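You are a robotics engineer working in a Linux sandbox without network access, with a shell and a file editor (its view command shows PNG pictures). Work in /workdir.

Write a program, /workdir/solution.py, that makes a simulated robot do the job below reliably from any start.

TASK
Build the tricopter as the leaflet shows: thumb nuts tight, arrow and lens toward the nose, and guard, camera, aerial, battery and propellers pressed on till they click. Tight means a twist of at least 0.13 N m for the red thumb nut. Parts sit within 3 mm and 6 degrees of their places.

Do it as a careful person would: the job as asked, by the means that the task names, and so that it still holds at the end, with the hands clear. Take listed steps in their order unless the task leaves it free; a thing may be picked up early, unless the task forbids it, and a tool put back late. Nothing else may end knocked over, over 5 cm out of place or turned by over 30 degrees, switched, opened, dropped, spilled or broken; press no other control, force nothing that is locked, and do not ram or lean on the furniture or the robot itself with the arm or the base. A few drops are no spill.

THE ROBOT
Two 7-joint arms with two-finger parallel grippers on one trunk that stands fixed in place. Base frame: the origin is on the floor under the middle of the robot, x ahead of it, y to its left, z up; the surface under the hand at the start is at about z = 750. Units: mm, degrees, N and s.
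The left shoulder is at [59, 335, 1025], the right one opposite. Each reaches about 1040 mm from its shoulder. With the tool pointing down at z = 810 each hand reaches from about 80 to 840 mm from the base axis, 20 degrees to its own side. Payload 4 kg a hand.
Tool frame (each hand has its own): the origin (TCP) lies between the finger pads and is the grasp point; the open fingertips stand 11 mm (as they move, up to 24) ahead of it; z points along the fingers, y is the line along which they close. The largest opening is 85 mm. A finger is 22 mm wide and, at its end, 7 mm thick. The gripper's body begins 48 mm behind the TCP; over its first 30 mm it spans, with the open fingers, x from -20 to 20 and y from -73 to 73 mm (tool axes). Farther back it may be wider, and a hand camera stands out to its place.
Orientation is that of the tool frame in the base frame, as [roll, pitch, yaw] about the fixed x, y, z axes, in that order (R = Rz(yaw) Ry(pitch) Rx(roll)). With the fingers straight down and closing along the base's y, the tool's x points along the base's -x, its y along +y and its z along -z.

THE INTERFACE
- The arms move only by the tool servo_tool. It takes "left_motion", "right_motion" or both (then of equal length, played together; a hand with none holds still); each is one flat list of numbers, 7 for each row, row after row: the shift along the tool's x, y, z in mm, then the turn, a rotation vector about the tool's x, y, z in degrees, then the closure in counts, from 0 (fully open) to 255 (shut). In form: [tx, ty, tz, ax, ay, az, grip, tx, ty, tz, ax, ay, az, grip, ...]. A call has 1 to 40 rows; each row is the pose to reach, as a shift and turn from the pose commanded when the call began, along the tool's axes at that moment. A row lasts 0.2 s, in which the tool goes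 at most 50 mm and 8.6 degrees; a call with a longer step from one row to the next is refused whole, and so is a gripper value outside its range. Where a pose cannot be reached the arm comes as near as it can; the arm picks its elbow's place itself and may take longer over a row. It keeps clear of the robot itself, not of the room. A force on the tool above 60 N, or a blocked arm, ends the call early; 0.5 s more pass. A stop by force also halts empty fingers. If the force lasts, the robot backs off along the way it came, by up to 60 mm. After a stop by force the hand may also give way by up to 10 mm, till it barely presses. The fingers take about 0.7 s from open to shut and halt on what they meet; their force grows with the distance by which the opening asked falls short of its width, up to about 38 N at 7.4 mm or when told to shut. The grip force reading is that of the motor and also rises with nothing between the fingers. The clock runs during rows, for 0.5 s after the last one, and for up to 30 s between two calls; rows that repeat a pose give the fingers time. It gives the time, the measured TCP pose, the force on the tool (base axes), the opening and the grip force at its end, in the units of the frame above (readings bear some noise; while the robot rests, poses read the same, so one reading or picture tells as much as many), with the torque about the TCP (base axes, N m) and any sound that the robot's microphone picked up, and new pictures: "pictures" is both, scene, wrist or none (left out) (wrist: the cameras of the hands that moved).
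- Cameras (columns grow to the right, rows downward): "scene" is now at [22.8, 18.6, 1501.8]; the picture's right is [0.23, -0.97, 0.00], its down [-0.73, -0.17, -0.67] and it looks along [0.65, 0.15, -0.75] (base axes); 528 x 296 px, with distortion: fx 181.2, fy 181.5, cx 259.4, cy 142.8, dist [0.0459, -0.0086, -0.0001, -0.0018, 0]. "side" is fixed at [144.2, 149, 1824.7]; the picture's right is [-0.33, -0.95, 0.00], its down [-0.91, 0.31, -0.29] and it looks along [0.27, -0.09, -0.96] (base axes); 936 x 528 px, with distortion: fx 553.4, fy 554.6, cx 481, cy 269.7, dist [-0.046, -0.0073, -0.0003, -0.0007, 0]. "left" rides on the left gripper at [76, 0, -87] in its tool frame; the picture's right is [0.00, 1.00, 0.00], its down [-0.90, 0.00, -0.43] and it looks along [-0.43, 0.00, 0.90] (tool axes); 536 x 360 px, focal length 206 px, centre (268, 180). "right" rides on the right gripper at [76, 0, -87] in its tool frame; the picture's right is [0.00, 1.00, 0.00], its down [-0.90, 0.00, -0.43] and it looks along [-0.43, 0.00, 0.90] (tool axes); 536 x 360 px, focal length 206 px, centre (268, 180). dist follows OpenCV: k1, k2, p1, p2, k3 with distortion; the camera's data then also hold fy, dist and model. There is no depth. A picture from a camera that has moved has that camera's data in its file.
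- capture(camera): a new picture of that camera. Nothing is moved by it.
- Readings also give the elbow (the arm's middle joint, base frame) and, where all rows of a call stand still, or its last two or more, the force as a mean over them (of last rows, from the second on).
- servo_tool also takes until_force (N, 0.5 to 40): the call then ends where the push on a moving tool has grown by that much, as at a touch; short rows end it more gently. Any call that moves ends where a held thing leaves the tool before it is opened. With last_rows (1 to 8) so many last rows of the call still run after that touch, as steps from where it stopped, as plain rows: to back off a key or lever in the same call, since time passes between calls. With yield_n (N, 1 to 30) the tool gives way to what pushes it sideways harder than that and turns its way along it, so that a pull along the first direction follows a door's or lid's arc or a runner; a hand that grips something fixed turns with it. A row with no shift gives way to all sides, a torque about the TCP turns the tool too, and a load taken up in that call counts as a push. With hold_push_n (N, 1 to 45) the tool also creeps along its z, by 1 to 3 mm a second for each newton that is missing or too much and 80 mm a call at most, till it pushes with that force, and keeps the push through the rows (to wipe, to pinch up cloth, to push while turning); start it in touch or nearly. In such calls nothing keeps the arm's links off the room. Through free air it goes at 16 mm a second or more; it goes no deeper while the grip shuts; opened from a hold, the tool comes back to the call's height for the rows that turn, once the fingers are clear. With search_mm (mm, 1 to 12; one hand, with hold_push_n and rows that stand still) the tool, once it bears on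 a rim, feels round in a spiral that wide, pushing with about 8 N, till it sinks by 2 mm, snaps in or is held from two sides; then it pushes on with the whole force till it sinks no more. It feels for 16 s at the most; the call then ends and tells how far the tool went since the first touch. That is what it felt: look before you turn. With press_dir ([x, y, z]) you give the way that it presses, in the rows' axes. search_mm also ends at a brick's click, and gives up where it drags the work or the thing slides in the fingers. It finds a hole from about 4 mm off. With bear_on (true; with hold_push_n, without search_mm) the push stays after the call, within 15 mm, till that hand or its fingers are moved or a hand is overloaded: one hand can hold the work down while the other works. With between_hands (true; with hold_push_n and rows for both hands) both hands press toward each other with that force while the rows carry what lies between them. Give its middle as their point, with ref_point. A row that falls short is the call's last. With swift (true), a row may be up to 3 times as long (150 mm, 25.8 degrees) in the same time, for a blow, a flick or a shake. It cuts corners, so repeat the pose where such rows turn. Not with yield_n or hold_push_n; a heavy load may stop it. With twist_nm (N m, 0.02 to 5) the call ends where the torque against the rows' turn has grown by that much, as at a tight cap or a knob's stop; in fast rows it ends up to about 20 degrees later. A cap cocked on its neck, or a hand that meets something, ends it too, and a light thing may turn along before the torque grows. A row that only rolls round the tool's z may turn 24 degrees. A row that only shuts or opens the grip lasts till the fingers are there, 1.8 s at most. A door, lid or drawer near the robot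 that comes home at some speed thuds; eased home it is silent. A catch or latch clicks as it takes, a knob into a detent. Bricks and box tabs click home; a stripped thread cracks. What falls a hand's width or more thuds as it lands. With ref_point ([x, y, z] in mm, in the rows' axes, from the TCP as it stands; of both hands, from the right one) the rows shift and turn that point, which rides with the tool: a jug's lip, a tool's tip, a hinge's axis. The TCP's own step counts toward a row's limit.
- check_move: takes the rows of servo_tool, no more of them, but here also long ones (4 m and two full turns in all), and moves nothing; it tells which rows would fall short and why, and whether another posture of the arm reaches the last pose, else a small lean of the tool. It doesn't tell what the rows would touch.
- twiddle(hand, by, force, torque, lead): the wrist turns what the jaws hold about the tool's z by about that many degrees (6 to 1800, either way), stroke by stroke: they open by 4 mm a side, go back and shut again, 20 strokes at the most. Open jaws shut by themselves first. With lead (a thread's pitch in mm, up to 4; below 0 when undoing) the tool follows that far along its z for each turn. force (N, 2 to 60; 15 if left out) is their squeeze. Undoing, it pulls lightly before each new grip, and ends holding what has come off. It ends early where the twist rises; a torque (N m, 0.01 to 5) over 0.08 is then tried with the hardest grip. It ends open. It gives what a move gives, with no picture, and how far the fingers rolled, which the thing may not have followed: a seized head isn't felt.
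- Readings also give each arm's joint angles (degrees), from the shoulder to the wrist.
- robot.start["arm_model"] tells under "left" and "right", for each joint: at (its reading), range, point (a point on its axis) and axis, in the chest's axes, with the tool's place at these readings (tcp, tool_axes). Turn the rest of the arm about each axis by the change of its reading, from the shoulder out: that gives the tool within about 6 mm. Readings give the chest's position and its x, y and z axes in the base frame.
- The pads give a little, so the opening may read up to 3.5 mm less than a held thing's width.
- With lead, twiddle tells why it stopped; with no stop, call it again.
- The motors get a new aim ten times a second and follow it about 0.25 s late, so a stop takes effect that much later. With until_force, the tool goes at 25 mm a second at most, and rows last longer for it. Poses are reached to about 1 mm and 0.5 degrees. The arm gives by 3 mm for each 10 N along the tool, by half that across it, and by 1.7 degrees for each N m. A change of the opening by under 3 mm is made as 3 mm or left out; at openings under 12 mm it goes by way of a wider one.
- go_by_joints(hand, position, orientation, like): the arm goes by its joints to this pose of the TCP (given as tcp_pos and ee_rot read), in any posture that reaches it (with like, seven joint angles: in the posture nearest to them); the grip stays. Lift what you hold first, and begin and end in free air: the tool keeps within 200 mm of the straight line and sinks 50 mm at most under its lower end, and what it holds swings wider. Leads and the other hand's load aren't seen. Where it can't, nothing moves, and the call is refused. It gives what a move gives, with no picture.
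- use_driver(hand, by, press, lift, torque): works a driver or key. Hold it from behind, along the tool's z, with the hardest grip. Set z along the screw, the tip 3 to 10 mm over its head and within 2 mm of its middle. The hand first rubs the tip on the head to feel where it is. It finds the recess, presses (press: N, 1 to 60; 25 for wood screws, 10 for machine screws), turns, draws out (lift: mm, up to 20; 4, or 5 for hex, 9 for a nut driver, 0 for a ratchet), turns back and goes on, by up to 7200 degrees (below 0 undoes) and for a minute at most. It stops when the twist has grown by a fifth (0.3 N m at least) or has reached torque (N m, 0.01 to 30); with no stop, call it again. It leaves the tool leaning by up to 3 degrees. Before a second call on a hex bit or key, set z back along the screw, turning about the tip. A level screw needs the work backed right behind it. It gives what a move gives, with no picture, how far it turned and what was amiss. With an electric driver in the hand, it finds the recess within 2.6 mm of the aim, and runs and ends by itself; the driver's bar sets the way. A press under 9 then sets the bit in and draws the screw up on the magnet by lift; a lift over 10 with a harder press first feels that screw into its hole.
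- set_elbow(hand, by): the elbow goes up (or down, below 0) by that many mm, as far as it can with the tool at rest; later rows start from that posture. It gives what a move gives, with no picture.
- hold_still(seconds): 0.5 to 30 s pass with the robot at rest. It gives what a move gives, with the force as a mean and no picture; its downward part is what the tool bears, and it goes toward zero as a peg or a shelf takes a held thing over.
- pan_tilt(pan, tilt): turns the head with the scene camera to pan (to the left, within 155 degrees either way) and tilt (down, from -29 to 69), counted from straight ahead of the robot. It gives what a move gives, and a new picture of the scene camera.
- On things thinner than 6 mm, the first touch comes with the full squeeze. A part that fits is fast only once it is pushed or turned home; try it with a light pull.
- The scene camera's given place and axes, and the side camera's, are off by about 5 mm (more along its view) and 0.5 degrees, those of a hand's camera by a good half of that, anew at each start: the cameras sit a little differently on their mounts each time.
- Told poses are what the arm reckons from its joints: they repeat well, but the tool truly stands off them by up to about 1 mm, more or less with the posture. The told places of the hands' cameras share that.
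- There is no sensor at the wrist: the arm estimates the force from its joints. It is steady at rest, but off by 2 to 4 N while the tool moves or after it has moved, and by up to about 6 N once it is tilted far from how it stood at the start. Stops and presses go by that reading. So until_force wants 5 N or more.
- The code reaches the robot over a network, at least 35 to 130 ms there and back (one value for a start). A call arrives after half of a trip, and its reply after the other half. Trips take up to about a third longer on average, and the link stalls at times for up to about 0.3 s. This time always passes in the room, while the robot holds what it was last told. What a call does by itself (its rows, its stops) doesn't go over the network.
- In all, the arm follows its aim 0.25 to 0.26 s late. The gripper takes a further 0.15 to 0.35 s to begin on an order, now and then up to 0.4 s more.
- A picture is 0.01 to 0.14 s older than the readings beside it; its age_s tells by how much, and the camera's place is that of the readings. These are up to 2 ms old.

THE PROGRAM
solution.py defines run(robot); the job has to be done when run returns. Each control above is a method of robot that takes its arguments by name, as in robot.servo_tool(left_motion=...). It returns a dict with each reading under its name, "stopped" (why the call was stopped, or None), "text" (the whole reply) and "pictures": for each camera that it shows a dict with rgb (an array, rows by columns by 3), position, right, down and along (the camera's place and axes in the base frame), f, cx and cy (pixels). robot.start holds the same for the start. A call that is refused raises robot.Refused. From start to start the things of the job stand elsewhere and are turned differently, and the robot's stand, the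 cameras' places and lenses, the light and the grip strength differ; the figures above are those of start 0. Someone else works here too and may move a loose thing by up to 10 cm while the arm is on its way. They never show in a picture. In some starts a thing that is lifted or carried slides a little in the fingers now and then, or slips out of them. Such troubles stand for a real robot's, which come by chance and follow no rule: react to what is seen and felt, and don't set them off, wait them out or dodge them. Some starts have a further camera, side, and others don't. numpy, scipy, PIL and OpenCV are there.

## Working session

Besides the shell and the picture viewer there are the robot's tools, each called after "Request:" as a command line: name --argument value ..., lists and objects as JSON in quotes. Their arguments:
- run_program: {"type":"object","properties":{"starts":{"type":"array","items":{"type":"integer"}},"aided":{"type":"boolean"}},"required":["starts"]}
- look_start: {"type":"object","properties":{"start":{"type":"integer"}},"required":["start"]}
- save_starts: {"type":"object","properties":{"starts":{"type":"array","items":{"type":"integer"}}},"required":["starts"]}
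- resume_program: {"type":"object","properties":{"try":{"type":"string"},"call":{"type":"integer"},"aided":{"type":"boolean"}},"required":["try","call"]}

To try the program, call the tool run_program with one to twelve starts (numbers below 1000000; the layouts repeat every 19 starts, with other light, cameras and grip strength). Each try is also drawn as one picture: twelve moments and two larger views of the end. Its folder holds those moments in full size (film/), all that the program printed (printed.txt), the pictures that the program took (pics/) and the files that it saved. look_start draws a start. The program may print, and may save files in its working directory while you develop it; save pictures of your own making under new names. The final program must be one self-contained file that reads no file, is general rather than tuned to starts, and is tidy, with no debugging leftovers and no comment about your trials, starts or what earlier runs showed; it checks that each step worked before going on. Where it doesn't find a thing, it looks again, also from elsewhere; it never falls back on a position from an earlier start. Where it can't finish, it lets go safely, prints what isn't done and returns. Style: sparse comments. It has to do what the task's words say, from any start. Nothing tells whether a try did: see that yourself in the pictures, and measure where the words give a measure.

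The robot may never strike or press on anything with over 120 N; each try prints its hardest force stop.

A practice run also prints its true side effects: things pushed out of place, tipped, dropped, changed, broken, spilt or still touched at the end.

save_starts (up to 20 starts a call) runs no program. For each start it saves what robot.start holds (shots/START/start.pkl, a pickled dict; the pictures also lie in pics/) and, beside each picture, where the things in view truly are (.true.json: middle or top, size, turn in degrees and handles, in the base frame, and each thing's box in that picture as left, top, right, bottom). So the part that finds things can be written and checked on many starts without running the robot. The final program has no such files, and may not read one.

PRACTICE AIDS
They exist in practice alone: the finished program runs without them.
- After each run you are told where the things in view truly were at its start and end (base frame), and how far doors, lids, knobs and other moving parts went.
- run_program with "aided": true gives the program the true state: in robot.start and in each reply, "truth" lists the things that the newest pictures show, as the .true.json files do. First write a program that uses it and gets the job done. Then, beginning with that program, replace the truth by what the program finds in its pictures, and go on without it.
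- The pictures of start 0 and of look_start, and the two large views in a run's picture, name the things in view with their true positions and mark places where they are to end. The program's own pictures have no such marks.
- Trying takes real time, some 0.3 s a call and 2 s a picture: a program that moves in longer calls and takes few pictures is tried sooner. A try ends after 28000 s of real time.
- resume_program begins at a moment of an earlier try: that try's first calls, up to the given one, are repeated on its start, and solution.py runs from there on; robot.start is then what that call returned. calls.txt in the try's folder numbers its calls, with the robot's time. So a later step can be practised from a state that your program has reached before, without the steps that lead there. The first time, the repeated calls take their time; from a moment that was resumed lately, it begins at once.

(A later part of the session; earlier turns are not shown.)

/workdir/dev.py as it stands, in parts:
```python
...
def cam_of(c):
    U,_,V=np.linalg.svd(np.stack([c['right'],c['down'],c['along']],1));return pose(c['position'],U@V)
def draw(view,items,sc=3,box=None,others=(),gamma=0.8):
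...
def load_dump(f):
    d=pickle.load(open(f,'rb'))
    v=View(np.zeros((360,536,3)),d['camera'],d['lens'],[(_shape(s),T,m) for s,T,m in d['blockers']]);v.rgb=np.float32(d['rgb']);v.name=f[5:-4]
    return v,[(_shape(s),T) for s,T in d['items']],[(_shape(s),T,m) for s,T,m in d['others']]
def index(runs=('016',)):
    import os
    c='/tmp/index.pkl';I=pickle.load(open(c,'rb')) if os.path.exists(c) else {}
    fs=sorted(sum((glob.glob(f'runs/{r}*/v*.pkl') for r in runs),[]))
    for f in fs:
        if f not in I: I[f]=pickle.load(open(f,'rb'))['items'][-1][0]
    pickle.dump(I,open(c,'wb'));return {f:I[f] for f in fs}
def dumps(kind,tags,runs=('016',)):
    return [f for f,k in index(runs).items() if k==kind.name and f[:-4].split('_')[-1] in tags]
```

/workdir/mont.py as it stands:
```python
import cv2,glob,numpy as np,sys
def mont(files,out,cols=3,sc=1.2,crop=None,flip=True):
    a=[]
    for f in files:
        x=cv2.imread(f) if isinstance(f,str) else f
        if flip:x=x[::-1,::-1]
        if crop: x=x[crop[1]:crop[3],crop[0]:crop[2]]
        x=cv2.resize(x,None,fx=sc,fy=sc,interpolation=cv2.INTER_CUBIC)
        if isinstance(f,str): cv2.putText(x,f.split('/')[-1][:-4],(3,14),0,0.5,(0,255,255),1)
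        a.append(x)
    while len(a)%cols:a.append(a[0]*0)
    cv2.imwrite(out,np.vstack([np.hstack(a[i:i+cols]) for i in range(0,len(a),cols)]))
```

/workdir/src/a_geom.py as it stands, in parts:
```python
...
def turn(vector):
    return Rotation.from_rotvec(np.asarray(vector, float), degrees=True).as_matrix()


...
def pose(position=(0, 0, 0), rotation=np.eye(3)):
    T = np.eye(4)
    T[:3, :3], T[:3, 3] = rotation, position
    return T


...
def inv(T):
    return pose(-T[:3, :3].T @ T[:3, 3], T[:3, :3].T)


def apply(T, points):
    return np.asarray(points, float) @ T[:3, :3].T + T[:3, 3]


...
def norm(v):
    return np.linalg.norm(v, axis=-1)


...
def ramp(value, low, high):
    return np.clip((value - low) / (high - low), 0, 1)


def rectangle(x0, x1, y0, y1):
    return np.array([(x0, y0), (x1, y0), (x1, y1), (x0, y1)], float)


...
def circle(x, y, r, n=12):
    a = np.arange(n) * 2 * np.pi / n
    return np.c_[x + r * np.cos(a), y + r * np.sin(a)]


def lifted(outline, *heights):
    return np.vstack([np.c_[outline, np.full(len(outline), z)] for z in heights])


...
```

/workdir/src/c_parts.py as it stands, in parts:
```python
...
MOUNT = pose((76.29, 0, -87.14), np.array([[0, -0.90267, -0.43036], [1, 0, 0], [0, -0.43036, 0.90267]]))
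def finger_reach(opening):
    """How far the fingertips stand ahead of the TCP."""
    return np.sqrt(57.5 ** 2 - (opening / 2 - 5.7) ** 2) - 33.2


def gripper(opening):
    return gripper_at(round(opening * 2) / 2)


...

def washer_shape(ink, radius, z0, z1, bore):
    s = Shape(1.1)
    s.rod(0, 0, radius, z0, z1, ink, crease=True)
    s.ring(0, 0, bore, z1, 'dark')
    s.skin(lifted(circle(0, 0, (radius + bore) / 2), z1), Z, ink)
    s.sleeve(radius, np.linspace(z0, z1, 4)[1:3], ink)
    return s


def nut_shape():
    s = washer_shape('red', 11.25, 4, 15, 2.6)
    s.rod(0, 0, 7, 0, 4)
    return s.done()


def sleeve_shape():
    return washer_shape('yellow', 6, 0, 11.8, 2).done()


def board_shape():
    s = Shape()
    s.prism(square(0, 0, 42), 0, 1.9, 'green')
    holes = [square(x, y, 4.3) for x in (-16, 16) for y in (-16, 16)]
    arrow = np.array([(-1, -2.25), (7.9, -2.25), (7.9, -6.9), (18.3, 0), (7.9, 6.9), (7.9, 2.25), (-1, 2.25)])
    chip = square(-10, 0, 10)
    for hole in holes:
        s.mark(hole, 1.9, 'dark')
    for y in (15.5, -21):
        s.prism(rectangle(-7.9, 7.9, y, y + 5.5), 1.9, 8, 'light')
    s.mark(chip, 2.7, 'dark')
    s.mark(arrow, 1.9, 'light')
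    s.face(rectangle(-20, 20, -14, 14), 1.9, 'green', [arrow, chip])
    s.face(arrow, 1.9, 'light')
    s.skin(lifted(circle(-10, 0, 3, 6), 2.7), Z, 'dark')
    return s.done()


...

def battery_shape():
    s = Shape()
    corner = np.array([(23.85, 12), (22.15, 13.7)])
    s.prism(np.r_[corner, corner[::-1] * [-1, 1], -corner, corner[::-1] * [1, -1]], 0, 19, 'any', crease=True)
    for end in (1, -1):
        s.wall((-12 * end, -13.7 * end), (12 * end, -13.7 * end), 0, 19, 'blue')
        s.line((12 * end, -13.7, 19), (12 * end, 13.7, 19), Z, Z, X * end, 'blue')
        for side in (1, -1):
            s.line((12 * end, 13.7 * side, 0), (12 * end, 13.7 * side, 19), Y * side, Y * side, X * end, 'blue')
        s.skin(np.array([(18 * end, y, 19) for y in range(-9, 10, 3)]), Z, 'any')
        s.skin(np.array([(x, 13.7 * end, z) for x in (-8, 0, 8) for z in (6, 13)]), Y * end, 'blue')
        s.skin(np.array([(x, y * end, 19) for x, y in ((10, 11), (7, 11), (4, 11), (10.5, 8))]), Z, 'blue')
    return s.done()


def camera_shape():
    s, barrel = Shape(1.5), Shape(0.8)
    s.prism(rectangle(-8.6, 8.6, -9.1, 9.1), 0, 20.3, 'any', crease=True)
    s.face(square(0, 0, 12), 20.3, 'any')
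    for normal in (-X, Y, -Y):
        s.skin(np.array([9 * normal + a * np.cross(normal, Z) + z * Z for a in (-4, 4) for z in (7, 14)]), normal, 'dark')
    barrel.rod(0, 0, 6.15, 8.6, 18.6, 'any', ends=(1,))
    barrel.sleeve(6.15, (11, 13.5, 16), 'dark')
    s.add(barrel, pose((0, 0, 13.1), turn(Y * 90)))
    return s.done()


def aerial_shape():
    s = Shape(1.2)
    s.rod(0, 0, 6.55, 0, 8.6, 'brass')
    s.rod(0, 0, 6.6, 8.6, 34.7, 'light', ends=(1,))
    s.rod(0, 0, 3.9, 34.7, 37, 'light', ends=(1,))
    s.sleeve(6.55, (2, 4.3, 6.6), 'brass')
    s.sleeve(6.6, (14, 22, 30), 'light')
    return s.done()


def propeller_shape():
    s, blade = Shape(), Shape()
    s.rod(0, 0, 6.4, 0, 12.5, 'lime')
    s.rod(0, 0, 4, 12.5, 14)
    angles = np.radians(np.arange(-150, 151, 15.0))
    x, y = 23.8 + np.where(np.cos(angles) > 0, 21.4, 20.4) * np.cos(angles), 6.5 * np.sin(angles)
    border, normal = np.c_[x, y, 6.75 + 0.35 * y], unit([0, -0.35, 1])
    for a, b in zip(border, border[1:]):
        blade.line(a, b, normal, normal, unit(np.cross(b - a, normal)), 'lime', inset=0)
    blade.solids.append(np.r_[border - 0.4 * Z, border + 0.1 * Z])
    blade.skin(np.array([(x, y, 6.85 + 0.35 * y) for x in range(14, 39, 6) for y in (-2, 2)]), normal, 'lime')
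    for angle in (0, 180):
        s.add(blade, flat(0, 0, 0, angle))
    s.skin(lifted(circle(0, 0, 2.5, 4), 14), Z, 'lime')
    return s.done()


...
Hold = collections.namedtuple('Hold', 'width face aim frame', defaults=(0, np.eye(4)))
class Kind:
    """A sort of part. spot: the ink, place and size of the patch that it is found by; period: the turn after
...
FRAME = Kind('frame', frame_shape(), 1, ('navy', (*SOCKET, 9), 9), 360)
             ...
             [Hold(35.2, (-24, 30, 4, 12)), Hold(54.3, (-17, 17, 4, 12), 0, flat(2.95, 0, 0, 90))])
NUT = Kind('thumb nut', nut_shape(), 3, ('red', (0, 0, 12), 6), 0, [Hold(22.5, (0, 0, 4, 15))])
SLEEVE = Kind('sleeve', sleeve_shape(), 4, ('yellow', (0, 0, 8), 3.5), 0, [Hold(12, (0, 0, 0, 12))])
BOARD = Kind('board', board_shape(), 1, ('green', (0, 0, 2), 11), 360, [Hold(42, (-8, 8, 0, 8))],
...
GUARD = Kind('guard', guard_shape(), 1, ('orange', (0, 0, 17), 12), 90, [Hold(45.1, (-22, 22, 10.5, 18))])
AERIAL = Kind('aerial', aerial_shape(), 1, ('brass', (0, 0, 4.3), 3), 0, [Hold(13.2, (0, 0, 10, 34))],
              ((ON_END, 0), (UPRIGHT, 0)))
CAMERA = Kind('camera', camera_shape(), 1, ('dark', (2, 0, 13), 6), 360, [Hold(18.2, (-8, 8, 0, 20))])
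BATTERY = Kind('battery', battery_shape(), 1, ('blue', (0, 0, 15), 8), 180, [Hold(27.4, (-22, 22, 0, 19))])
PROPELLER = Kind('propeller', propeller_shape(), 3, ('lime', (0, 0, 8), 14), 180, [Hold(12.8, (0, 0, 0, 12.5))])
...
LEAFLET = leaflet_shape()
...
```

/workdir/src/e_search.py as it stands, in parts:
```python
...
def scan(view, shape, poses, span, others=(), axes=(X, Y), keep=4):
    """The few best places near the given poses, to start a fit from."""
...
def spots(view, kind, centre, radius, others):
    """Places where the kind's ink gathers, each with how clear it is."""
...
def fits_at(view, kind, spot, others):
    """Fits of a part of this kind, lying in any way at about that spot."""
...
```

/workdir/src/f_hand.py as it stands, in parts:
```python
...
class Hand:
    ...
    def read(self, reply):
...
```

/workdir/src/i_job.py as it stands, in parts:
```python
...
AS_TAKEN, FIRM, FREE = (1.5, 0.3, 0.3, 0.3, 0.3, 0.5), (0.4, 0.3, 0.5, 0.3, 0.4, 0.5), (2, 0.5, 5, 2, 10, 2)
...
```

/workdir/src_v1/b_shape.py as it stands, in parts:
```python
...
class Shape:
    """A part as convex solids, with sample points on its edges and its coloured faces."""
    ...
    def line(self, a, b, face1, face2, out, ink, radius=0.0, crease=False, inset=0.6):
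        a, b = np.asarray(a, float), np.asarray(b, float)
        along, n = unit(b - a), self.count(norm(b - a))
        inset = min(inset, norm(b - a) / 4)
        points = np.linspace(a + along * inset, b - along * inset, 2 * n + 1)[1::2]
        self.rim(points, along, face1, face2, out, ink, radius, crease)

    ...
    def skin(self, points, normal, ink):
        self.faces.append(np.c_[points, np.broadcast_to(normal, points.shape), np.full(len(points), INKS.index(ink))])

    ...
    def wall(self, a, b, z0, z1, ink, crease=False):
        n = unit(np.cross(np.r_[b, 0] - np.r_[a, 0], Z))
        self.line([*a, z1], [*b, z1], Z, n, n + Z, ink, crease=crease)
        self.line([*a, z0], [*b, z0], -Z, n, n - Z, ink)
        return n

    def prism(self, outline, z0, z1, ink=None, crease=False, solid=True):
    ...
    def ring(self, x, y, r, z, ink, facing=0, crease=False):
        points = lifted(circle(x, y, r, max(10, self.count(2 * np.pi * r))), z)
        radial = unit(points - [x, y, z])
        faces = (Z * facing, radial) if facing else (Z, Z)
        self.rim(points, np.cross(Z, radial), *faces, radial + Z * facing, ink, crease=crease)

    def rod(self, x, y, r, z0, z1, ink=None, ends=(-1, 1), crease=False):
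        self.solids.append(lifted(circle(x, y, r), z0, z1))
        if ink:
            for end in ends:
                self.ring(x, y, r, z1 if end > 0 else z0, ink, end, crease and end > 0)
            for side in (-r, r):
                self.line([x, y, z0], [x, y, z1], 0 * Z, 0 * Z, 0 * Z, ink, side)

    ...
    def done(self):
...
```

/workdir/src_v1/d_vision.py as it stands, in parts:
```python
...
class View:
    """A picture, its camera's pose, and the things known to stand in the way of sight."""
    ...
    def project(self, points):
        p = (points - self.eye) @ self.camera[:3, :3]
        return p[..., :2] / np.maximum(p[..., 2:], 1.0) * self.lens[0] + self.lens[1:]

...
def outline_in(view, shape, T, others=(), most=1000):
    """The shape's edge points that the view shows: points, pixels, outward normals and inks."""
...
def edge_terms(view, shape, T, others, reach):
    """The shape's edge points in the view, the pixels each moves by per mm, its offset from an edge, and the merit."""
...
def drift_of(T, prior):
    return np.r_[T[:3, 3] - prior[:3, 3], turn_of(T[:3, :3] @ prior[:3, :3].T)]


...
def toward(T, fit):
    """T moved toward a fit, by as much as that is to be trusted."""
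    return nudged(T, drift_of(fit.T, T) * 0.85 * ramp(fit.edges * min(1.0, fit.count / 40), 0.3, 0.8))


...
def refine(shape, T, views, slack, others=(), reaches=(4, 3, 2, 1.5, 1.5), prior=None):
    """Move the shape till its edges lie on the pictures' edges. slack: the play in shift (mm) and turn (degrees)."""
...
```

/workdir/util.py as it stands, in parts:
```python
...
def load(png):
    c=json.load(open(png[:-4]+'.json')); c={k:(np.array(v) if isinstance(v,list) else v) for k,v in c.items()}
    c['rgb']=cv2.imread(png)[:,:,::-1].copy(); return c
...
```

View /tmp/a.png

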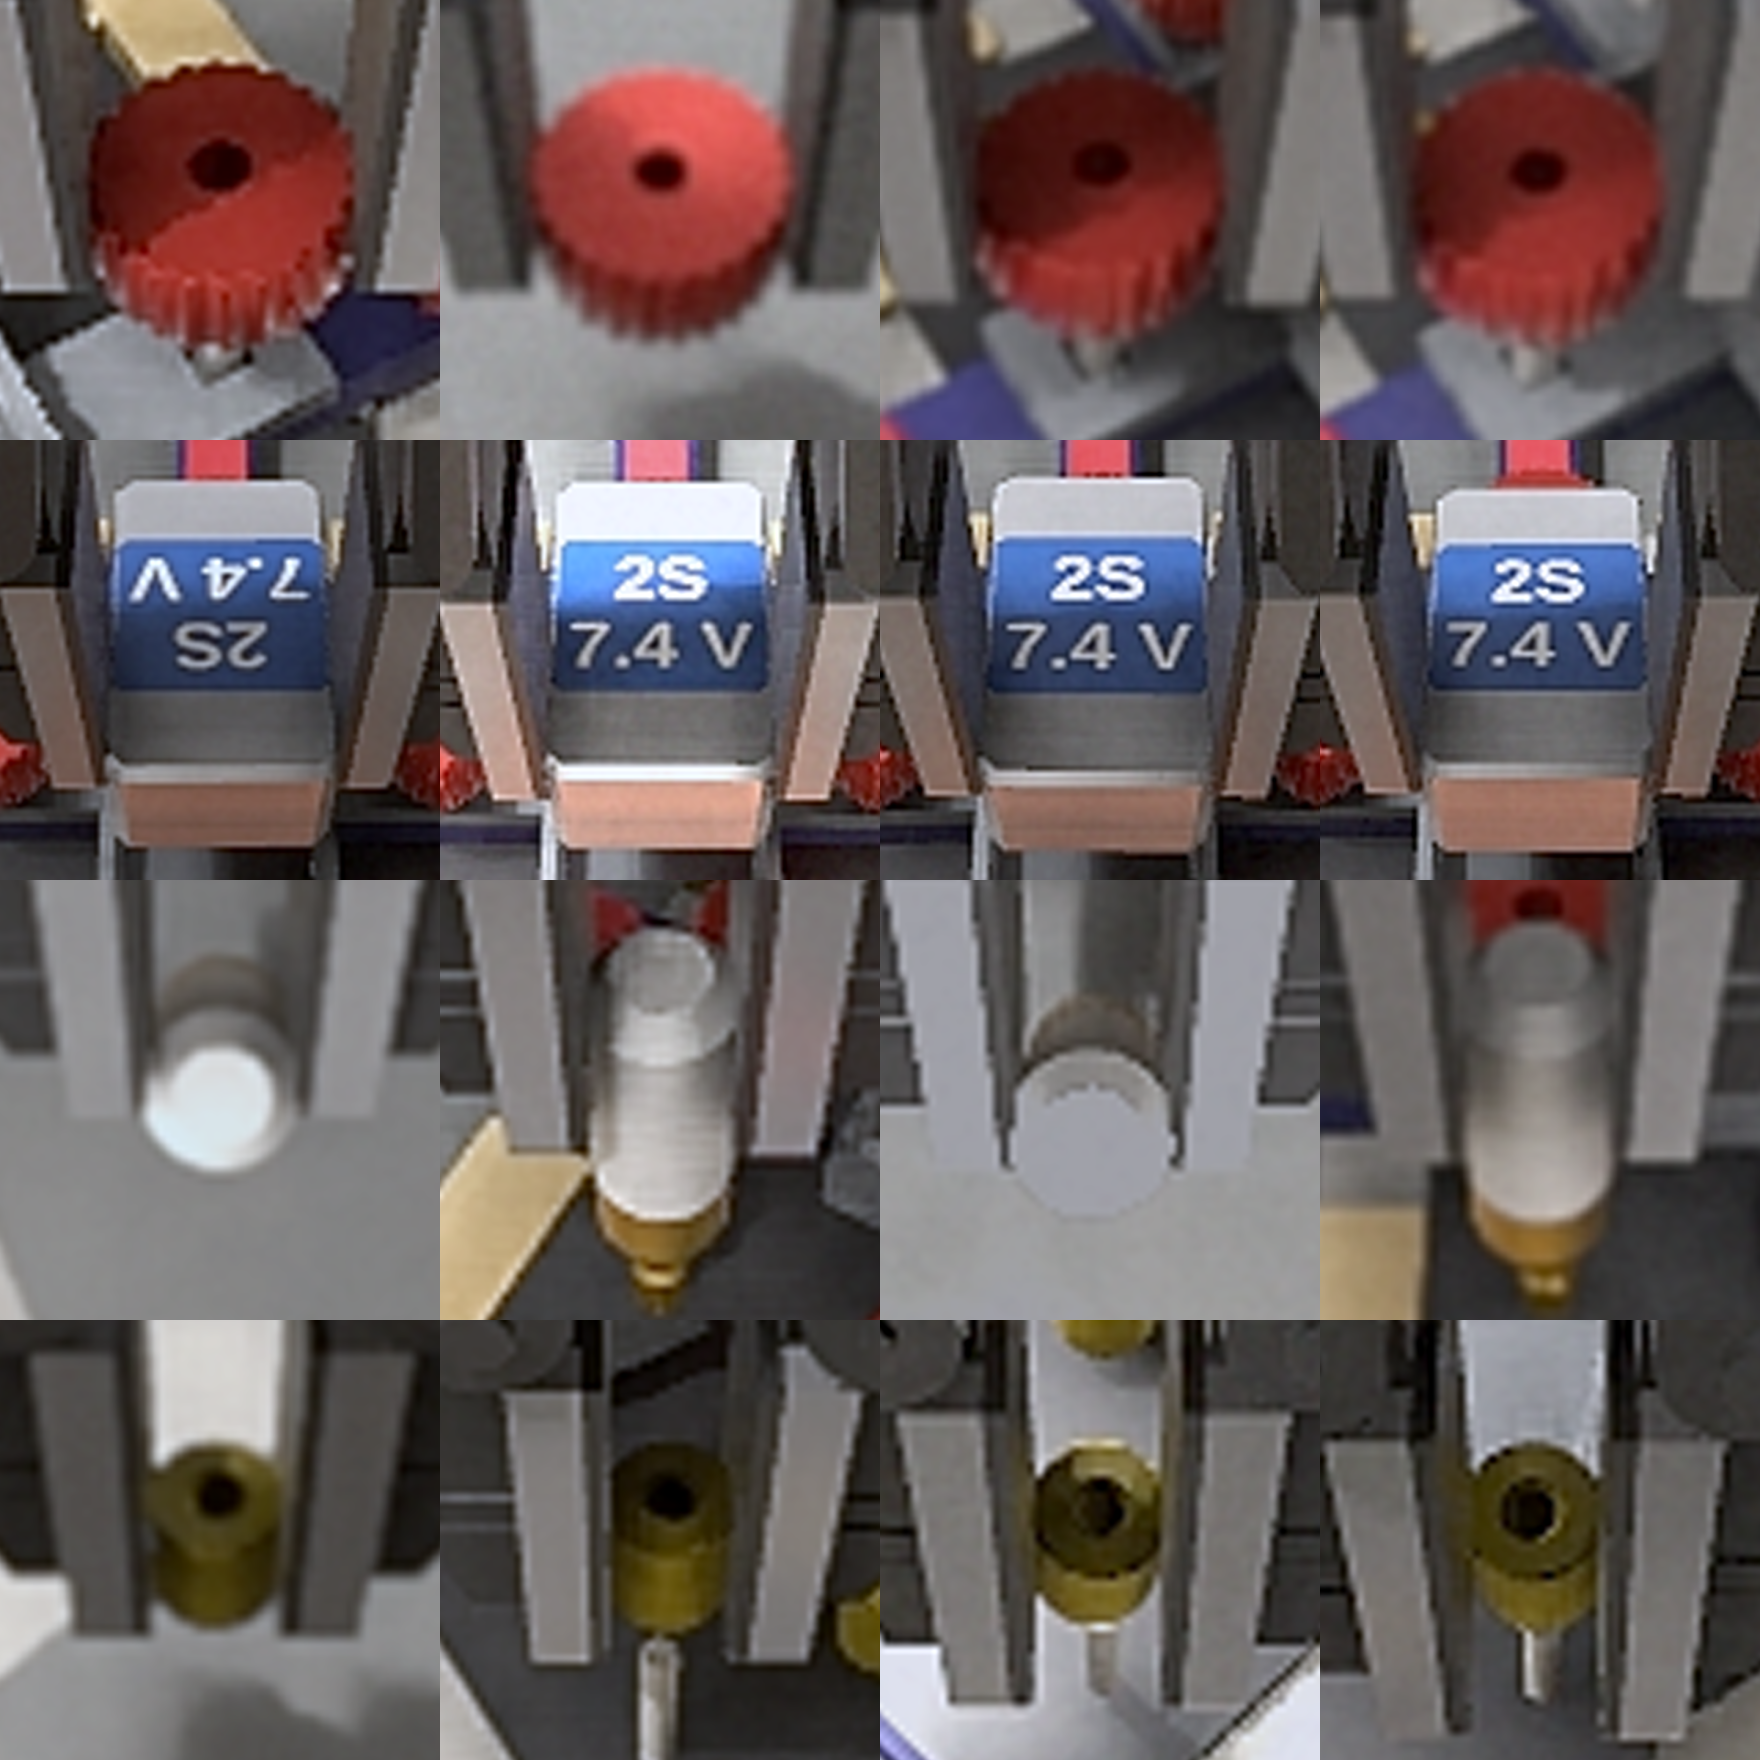

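```bash
cd /workdir; cat > t14.py <<'EOF'
from dev import *
def nut(r=11.25,z0=4,z1=15,rt=11.25,bore=2.6,zt=15):
    s=Shape(1.1)
    s.rod(0,0,r,z0,z1,'red',crease=False)
    s.ring(0,0,bore,zt,'dark');s.rod(0,0,7,0,4)
    return s.done()
def sleeve(r=6,z0=0,z1=11.8,bore=2):
    return washer_shape('yellow',r,z0,z1,bore).done()
def aerial(rb=6.55,zb=8.6,r=6.6,z1=32,rt=4,zt=37,z0=0):
    s=Shape(1.2)
    s.rod(0,0,rb,z0,zb,'brass',ends=(-1,))
    s.rod(0,0,r,zb,z1,'any',ends=(-1,1))
    s.ring(0,0,rt,zt,'any')
    s.solids.append(np.r_[lifted(circle(0,0,r),z1),lifted(circle(0,0,rt),zt)])
    return s.done()
def battery(a=24,b=14,c=1.5,h=19,e=12,z0=1.5,cz=1.5):
    s=Shape()
    corner=np.array([(a,b-c),(a-c,b)]);o=np.r_[corner,corner[::-1]*[-1,1],-corner,corner[::-1]*[1,-1]]
    s.prism(o,z0,h-cz,'any',crease=True)
    s.solids.append(np.r_[lifted(o,h-cz),lifted(rectangle(c-a,a-c,c-b,b-c),h)])
    for end in (1,-1):
        s.line((e*end,c-b,h),(e*end,b-c,h),Z,Z,X*end,'blue')
        s.line(((a-c)*end,c-b,h),((a-c)*end,b-c,h),Z,Z,X*end,'any')
        for side in (1,-1): s.line((e*end,b*side,z0),(e*end,b*side,h-cz),Y*side,Y*side,X*end,'blue')
    return s.done()
def score(shape,D):
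    out=[]
    for v,T,o in D:
        f=refine(shape,T,[v],(0.7,0.7,0.4,0.2,0.2,0.7),o,(2,1.5))
        P,g,off,m=edge_terms(v,shape,f.T,o,1.2)
        if len(P)>10: out.append(np.mean(ramp(m,0.05,0.5)*np.exp(-0.5*(off/0.45)**2)))
    return np.mean(out)
import inspect
name=sys.argv[1];fn=globals()[name];kind=dict(nut=NUT,sleeve=SLEEVE,aerial=AERIAL,battery=BATTERY)[name]
fs=dumps(kind,('taken','pick','seated','examine'));fs=fs[::max(1,len(fs)//36)]
D=[]
for f in fs:
    v,items,o=load_dump(f);D.append((v,items[0][1],[x for x in o if norm(x[1][:3,3]-items[0][1][:3,3])<90]))
p={k:float(v.default) for k,v in inspect.signature(fn).parameters.items()}
free=sys.argv[2].split(',')
print(len(D),'old',score(kind.shape,D));best=score(fn(**p),D);print('start',best)
for step in (0.6,0.3,0.15):
    for k in free:
        for d in (step,-step):
            moved=False
            while True:
                q={**p,k:p[k]+d};sc=score(fn(**q),D)
                if sc>best+0.001: best,p,moved=sc,q,True
                else: break
            if moved:break
    print(round(best,3),{k:round(v,2) for k,v in p.items()},flush=True)
EOF
(python t14.py nut r,z0,z1,bore,zt; python t14.py sleeve r,z0,z1,bore) > /tmp/o1.txt 2>&1 &
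(python t14.py aerial z1,rt,zb,r,rb,zt,z0; python t14.py battery a,b,c,e,z0,cz,h) > /tmp/o2.txt 2>&1; wait; cat /tmp/o1.txt /tmp/o2.txt
```

```text
49 old 0.5786564091249231
start 0.5973044683948443
0.659 {'r': 11.25, 'z0': 5.2, 'z1': 14.4, 'rt': 11.25, 'bore': 2.6, 'zt': 15.6}
0.7 {'r': 11.25, 'z0': 4.9, 'z1': 14.7, 'rt': 11.25, 'bore': 2.3, 'zt': 15.6}
0.702 {'r': 11.25, 'z0': 5.05, 'z1': 14.7, 'rt': 11.25, 'bore': 2.3, 'zt': 15.6}
37 old 0.7012432590547969
start 0.7012432590547969
0.735 {'r': 6.0, 'z0': 0.6, 'z1': 11.8, 'bore': 2.0}
0.741 {'r': 6.0, 'z0': 0.9, 'z1': 11.8, 'bore': 2.0}
0.741 {'r': 6.0, 'z0': 0.9, 'z1': 11.8, 'bore': 2.0}
42 old 0.515978580221105
start 0.6693096388587136
0.703 {'rb': 6.55, 'zb': 8.6, 'r': 6.6, 'z1': 33.8, 'rt': 4.0, 'zt': 37.0, 'z0': 0.0}
0.715 {'rb': 6.25, 'zb': 8.6, 'r': 6.6, 'z1': 33.8, 'rt': 4.0, 'zt': 37.0, 'z0': -0.3}
0.718 {'rb': 6.1, 'zb': 8.6, 'r': 6.6, 'z1': 33.8, 'rt': 4.0, 'zt': 37.15, 'z0': -0.3}
27 old 0.6734615163172442
start 0.7227182051077392
0.736 {'a': 24.0, 'b': 14.0, 'c': 0.9, 'h': 19.0, 'e': 12.0, 'z0': 0.9, 'cz': 2.1}
0.744 {'a': 23.7, 'b': 14.0, 'c': 0.9, 'h': 19.0, 'e': 12.0, 'z0': 0.6, 'cz': 2.1}
0.771 {'a': 23.85, 'b': 13.85, 'c': 0.9, 'h': 19.0, 'e': 12.15, 'z0': 0.6, 'cz': 1.95}
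```

```bash
cd /workdir; python - <<'EOF'
p='src/c_parts.py'; s=open(p).read()
old=s[s.index("def washer_shape"):s.index("def board_shape")]
new='''def washer_shape(ink, radius, z0, z1, foot, bore, mouth):
    s = Shape(1.1)
    s.rod(0, 0, radius, z0, z1, ink, crease=ink == 'yellow')
    s.rod(0, 0, foot, 0, z0)
    s.ring(0, 0, bore, mouth, 'dark')
    s.skin(lifted(circle(0, 0, (radius + bore) / 2), z1), Z, ink)
    s.sleeve(radius, np.linspace(z0, z1, 4)[1:3], ink)
    return s.done()


'''
s=s.replace(old,new)
old=s[s.index("def battery_shape"):s.index("def camera_shape")]
new='''def battery_shape():
    s = Shape()
    corner = np.array([(23.85, 12.8), (22.75, 13.9)])
    outline = np.r_[corner, corner[::-1] * [-1, 1], -corner, corner[::-1] * [1, -1]]
    s.prism(outline, 0.6, 17.1, 'any', crease=True, solid=False)
    s.solids.append(np.r_[lifted(outline, 0.6, 17.1), lifted(rectangle(-22.9, 22.9, -12.9, 12.9), 0, 19)])
    for end in (1, -1):
        s.wall((-12 * end, -13.9 * end), (12 * end, -13.9 * end), 0.6, 17.1, 'blue')
        s.line((12.1 * end, -12.9, 19), (12.1 * end, 12.9, 19), Z, Z, X * end, 'blue')
        s.line((22.9 * end, -12.9, 19), (22.9 * end, 12.9, 19), Z, Z, X * end, 'any')
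        for side in (1, -1):
            s.line((12 * end, 13.9 * side, 1), (12 * end, 13.9 * side, 17), Y * side, Y * side, X * end, 'blue')
        s.skin(np.array([(18 * end, y, 19) for y in range(-9, 10, 3)]), Z, 'any')
        s.skin(np.array([(x, 13.9 * end, z) for x in (-8, 0, 8) for z in (6, 13)]), Y * end, 'blue')
        s.skin(np.array([(x, y * end, 19) for x, y in ((10, 11), (7, 11), (4, 11), (10.5, 8))]), Z, 'blue')
    return s.done()


'''
s=s.replace(old,new)
old=s[s.index("def aerial_shape"):s.index("def propeller_shape")]
new='''def aerial_shape():
    s = Shape(1.2)
    s.rod(0, 0, 6.25, 0, 8.6, 'brass', ends=(-1,))
    s.rod(0, 0, 6.6, 8.6, 33.8, 'any')
    s.ring(0, 0, 4, 37, 'any')
    s.solids.append(np.r_[lifted(circle(0, 0, 6.6), 33.8), lifted(circle(0, 0, 4), 37)])
    s.sleeve(6.25, (2, 4.3, 6.6), 'brass')
    s.sleeve(6.6, (14, 22, 30), 'light')
    return s.done()


'''
s=s.replace(old,new)
s=s.replace("NUT = Kind('thumb nut', nut_shape(), 3, ('red', (0, 0, 12), 6), 0, [Hold(22.5, (0, 0, 4, 15))])","NUT = Kind('thumb nut', washer_shape('red', 11.25, 5, 14.8, 7, 2.3, 15.5), 3, ('red', (0, 0, 12), 6), 0,\n           [Hold(22.5, (0, 0, 4, 15))])")
s=s.replace("SLEEVE = Kind('sleeve', sleeve_shape(), 4, ('yellow', (0, 0, 8), 3.5), 0, [Hold(12, (0, 0, 0, 12))])","SLEEVE = Kind('sleeve', washer_shape('yellow', 6, 0.7, 11.8, 5.5, 2, 11.8), 4, ('yellow', (0, 0, 8), 3.5), 0,\n              [Hold(12, (0, 0, 0, 12))])")
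s=s.replace("[Hold(27.4, (-22, 22, 0, 19))]","[Hold(27.8, (-22, 22, 0, 19))]")
open(p,'w').write(s)
EOF
cat > t15.py <<'EOF'
from dev import *
I=index(sys.argv[1:]);last=None;rows=[]
for f,k in I.items():
    tag=f[:-4].split('_')[-1]
    if tag not in('taken','hold'):continue
    v,items,o=load_dump(f);shape,T=items[0]
    if tag=='taken':
        fit=refine(shape,T,[v],AS_TAKEN);held=toward(T,fit);e0=fit.edges;first=True;continue
    if not first: continue
    first=False
    opening=[s for s in pickle.load(open(f,'rb'))['blockers']][0][0]
    pad = pose(Z * (finger_reach(opening) - 4))
    tipped = [pad @ pose(rotation=turn(Y * pitch)) @ inv(pad) @ held for pitch in range(-40, 41, 4)]
    firm = refine(shape, held, [v], FIRM)
    starts = [held, *scan(v, shape, tipped, 14, axes=[Z])]
    free = max((refine(shape, T, [v], FREE) for T in starts), key=lambda fit: fit.edges)
    P=outline_in(v,shape,firm.T)[0];px=norm(v.project(apply(free.T@inv(firm.T),P))-v.project(P)).mean()
    rows.append((k,f[5:-4],e0,firm.edges,free.edges,px,drift_of(free.T,firm.T),firm.count,free.count))
for r in sorted(rows,key=lambda r:r[0]):
    if r[5]>0.8 or r[4]-r[3]>0.1 or r[3]<0.55: print('%-11s %-28s %.2f %.2f %.2f px %.1f'%r[:6],*r[6:])
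print(len(rows))
EOF
python t15.py 016
```

```text
aerial      016_start19/v092_436_hold    0.72 0.66 0.73 px 3.0 [ 2.81 -0.01  6.   -0.12  9.31 -0.1 ] 53 46
aerial      016_start22/v105_476_hold    0.82 0.47 0.48 px 0.3 [ 0.18 -0.   -0.89  0.07 -0.53  0.05] 53 53
aerial      016_start24/v126_491_hold    0.77 0.63 0.72 px 3.2 [ 2.87  0.02  5.58 -0.05  9.   -0.03] 53 46
camera      016_start19/v112_473_hold    0.90 0.67 0.78 px 0.9 [ 0.93 -0.21 -1.43 -0.62 -0.42 -0.45] 75 76
camera      016_start21/v116_462_hold    0.86 0.83 0.94 px 0.4 [ 1.43 -0.02 -1.08  0.37  2.86  0.32] 80 80
camera      016_start24/v141_521_hold    0.76 0.61 0.68 px 1.2 [-0.35 -0.16 -1.16 -0.38 -5.07 -0.74] 81 78
motor arm   016_start19/v014_45_hold     0.73 0.76 0.76 px 1.3 [ 0.44 -0.04 -4.21  0.43  3.01  0.06] 187 188
motor arm   016_start20/v021_60_hold     0.71 0.74 0.76 px 2.4 [-0.48 -0.12 -4.11  0.19  3.33 -0.06] 186 185
motor arm   016_start23/v010_33_hold     0.79 0.75 0.82 px 1.4 [ 0.91 -0.1  -5.    0.24  3.16 -0.01] 172 173
motor arm   016_start24/v023_63_hold     0.82 0.75 0.77 px 1.3 [ 0.86  0.07 -4.88  0.49  3.15  0.22] 177 179
sleeve      016_start19/v060_381_hold    0.77 0.60 0.71 px 0.8 [ 0.36 -0.23  0.21 -0.95  4.79  0.01] 35 38
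sleeve      016_start19/v065_391_hold    0.75 0.73 0.85 px 0.6 [ 0.15 -0.16  0.61 -0.84  3.45  0.05] 35 37
sleeve      016_start20/v008_32_hold     0.94 0.76 0.86 px 0.6 [-0.41  0.04  1.29  0.17  5.3  -0.02] 35 35
sleeve      016_start21/v055_358_hold    0.70 0.80 0.97 px 0.7 [-0.01  0.25  0.36  0.88  1.26 -0.02] 35 35
sleeve      016_start21/v069_380_hold    0.69 0.74 0.82 px 0.9 [-0.53  0.01  0.77 -0.28  3.79  0.02] 35 35
sleeve      016_start22/v076_409_hold    0.69 0.69 0.85 px 1.0 [ 1.38  0.31 -0.35  0.95  5.84 -0.04] 37 38
sleeve      016_start23/v067_333_hold    0.78 0.81 0.92 px 1.0 [ 0.69  0.21  0.15  1.02  7.21 -0.06] 35 35
138
```

```bash
cd /workdir; cat >> dev.py <<'EOF'
def run_survey(run,first=0):
    d=f'runs/{run}';st=min((pickle.load(open(f,'rb')) for f in glob.glob(d+'/state_*.pkl')),key=lambda s:s['calls'])
    V=[]
    for f in sorted(glob.glob(d+'/pics/*_left.json')+glob.glob(d+'/pics/*_right.json')):
        n=int(f.split('/')[-1].split('_')[0])
        if n<=first or len(V)>=6: continue
        c=json.load(open(f));tool=cam_of(c)@inv(MOUNT);rgb=cv2.imread(f[:-4]+'png')[:,:,::-1]
        V.append(View(rgb,tool@st['hands']['right' in f][0],np.array([c['f'],c['cx']-.5,c['cy']-.5]),[(gripper(85),tool,2.)]))
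    return V,st
EOF
cat runs/016_start22/pics/002_left.json; cat > t16.py <<'EOF'
from dev import *
V,st=run_survey('016_start22')
print([(p[0],p[1][:2,3].round()) for p in st['parts']])
mont([draw(v,[],1)[::-1,::-1] for v in V],'/tmp/a.png',3,1.1,flip=False)
others=[(FRAME.shape,st['frame'],1),(LEAFLET,st['leaflet'],1)]
for i,v in enumerate(V):
    print(i,[(s.round(),round(c,2)) for s,c in spots(v,GUARD,np.array([600,0,750]),560,others)])
    print('   ',[(round(f.score,2),round(f.edges,2),round(f.colour,2),f.T[:3,3].round()) for f in fits_at(v,GUARD,np.array([414,-219,767.]),others)])
EOF
python t16.py
```

```text
{"position": [589.8, -0.8, 1010.1], "right": [-1.0, -0.0002, -0.0027], "down": [-0.0014, 0.9022, 0.4314], "along": [0.0024, 0.4314, -0.9022], "f": 206.5, "cx": 268.0, "cy": 180.0, "age_s": 0.123}[('motor arm', array([679., 184.])), ('motor arm', array([422.,  62.])), ('motor arm', array([467., 283.])), ('guard', array([688., 512.])), ('board', array([681., -71.])), ('block under the board', array([681., -71.])), ('propeller', array([533., -41.])), ('propeller', array([ 542., -219.])), ('propeller', array([ 674., -216.])), ('battery', array([ 739., -298.])), ('thumb nut', array([704., 274.])), ('thumb nut', array([435., 176.])), ('thumb nut', array([635., 249.])), ('sleeve', array([418., 126.])), ('sleeve', array([660., -20.])), ('sleeve', array([ 460., -105.])), ('sleeve', array([711.,   6.])), ('aerial', array([ 360., -131.])), ('clamp plate', array([704., 363.])), ('camera', array([ 580., -136.]))]
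0 []
    []
1 [(array([554., 490., 767.]), np.float64(0.09)), (array([686., 502., 767.]), np.float64(0.16))]
    []
2 [(array([558., 500., 767.]), np.float64(0.23)), (array([690., 504., 767.]), np.float64(0.2))]
    []
3 [(array([ 424., -190.,  767.]), np.float64(0.19)), (array([ 464., -308.,  767.]), np.float64(0.07)), (array([ 716., -300.,  767.]), np.float64(0.11)), (array([1000., -308.,  767.]), np.float64(0.04))]
    [(np.float64(0.11), np.float64(0.57), np.float32(0.2), array([ 428., -206.,  750.]))]
4 [(array([ 436., -202.,  767.]), np.float64(0.18)), (array([ 458., -308.,  767.]), np.float64(0.08)), (array([ 712., -306.,  767.]), np.float64(0.11))]
    [(np.float64(0.14), np.float64(0.36), np.float32(0.0), array([ 419., -215.,  750.]))]
5 [(array([ 426., -236.,  767.]), np.float64(0.15)), (array([ 430., -324.,  767.]), np.float64(0.16)), (array([ 592., -330.,  767.]), np.float64(0.34)), (array([ 722., -318.,  767.]), np.float64(0.07))]
    [(np.float64(0.02), np.float64(0.21), np.float32(0.56), array([ 428., -217.,  750.])), (np.float64(0.03), np.float64(0.14), np.float32(0.29), array([ 412., -226.,  750.]))]
```

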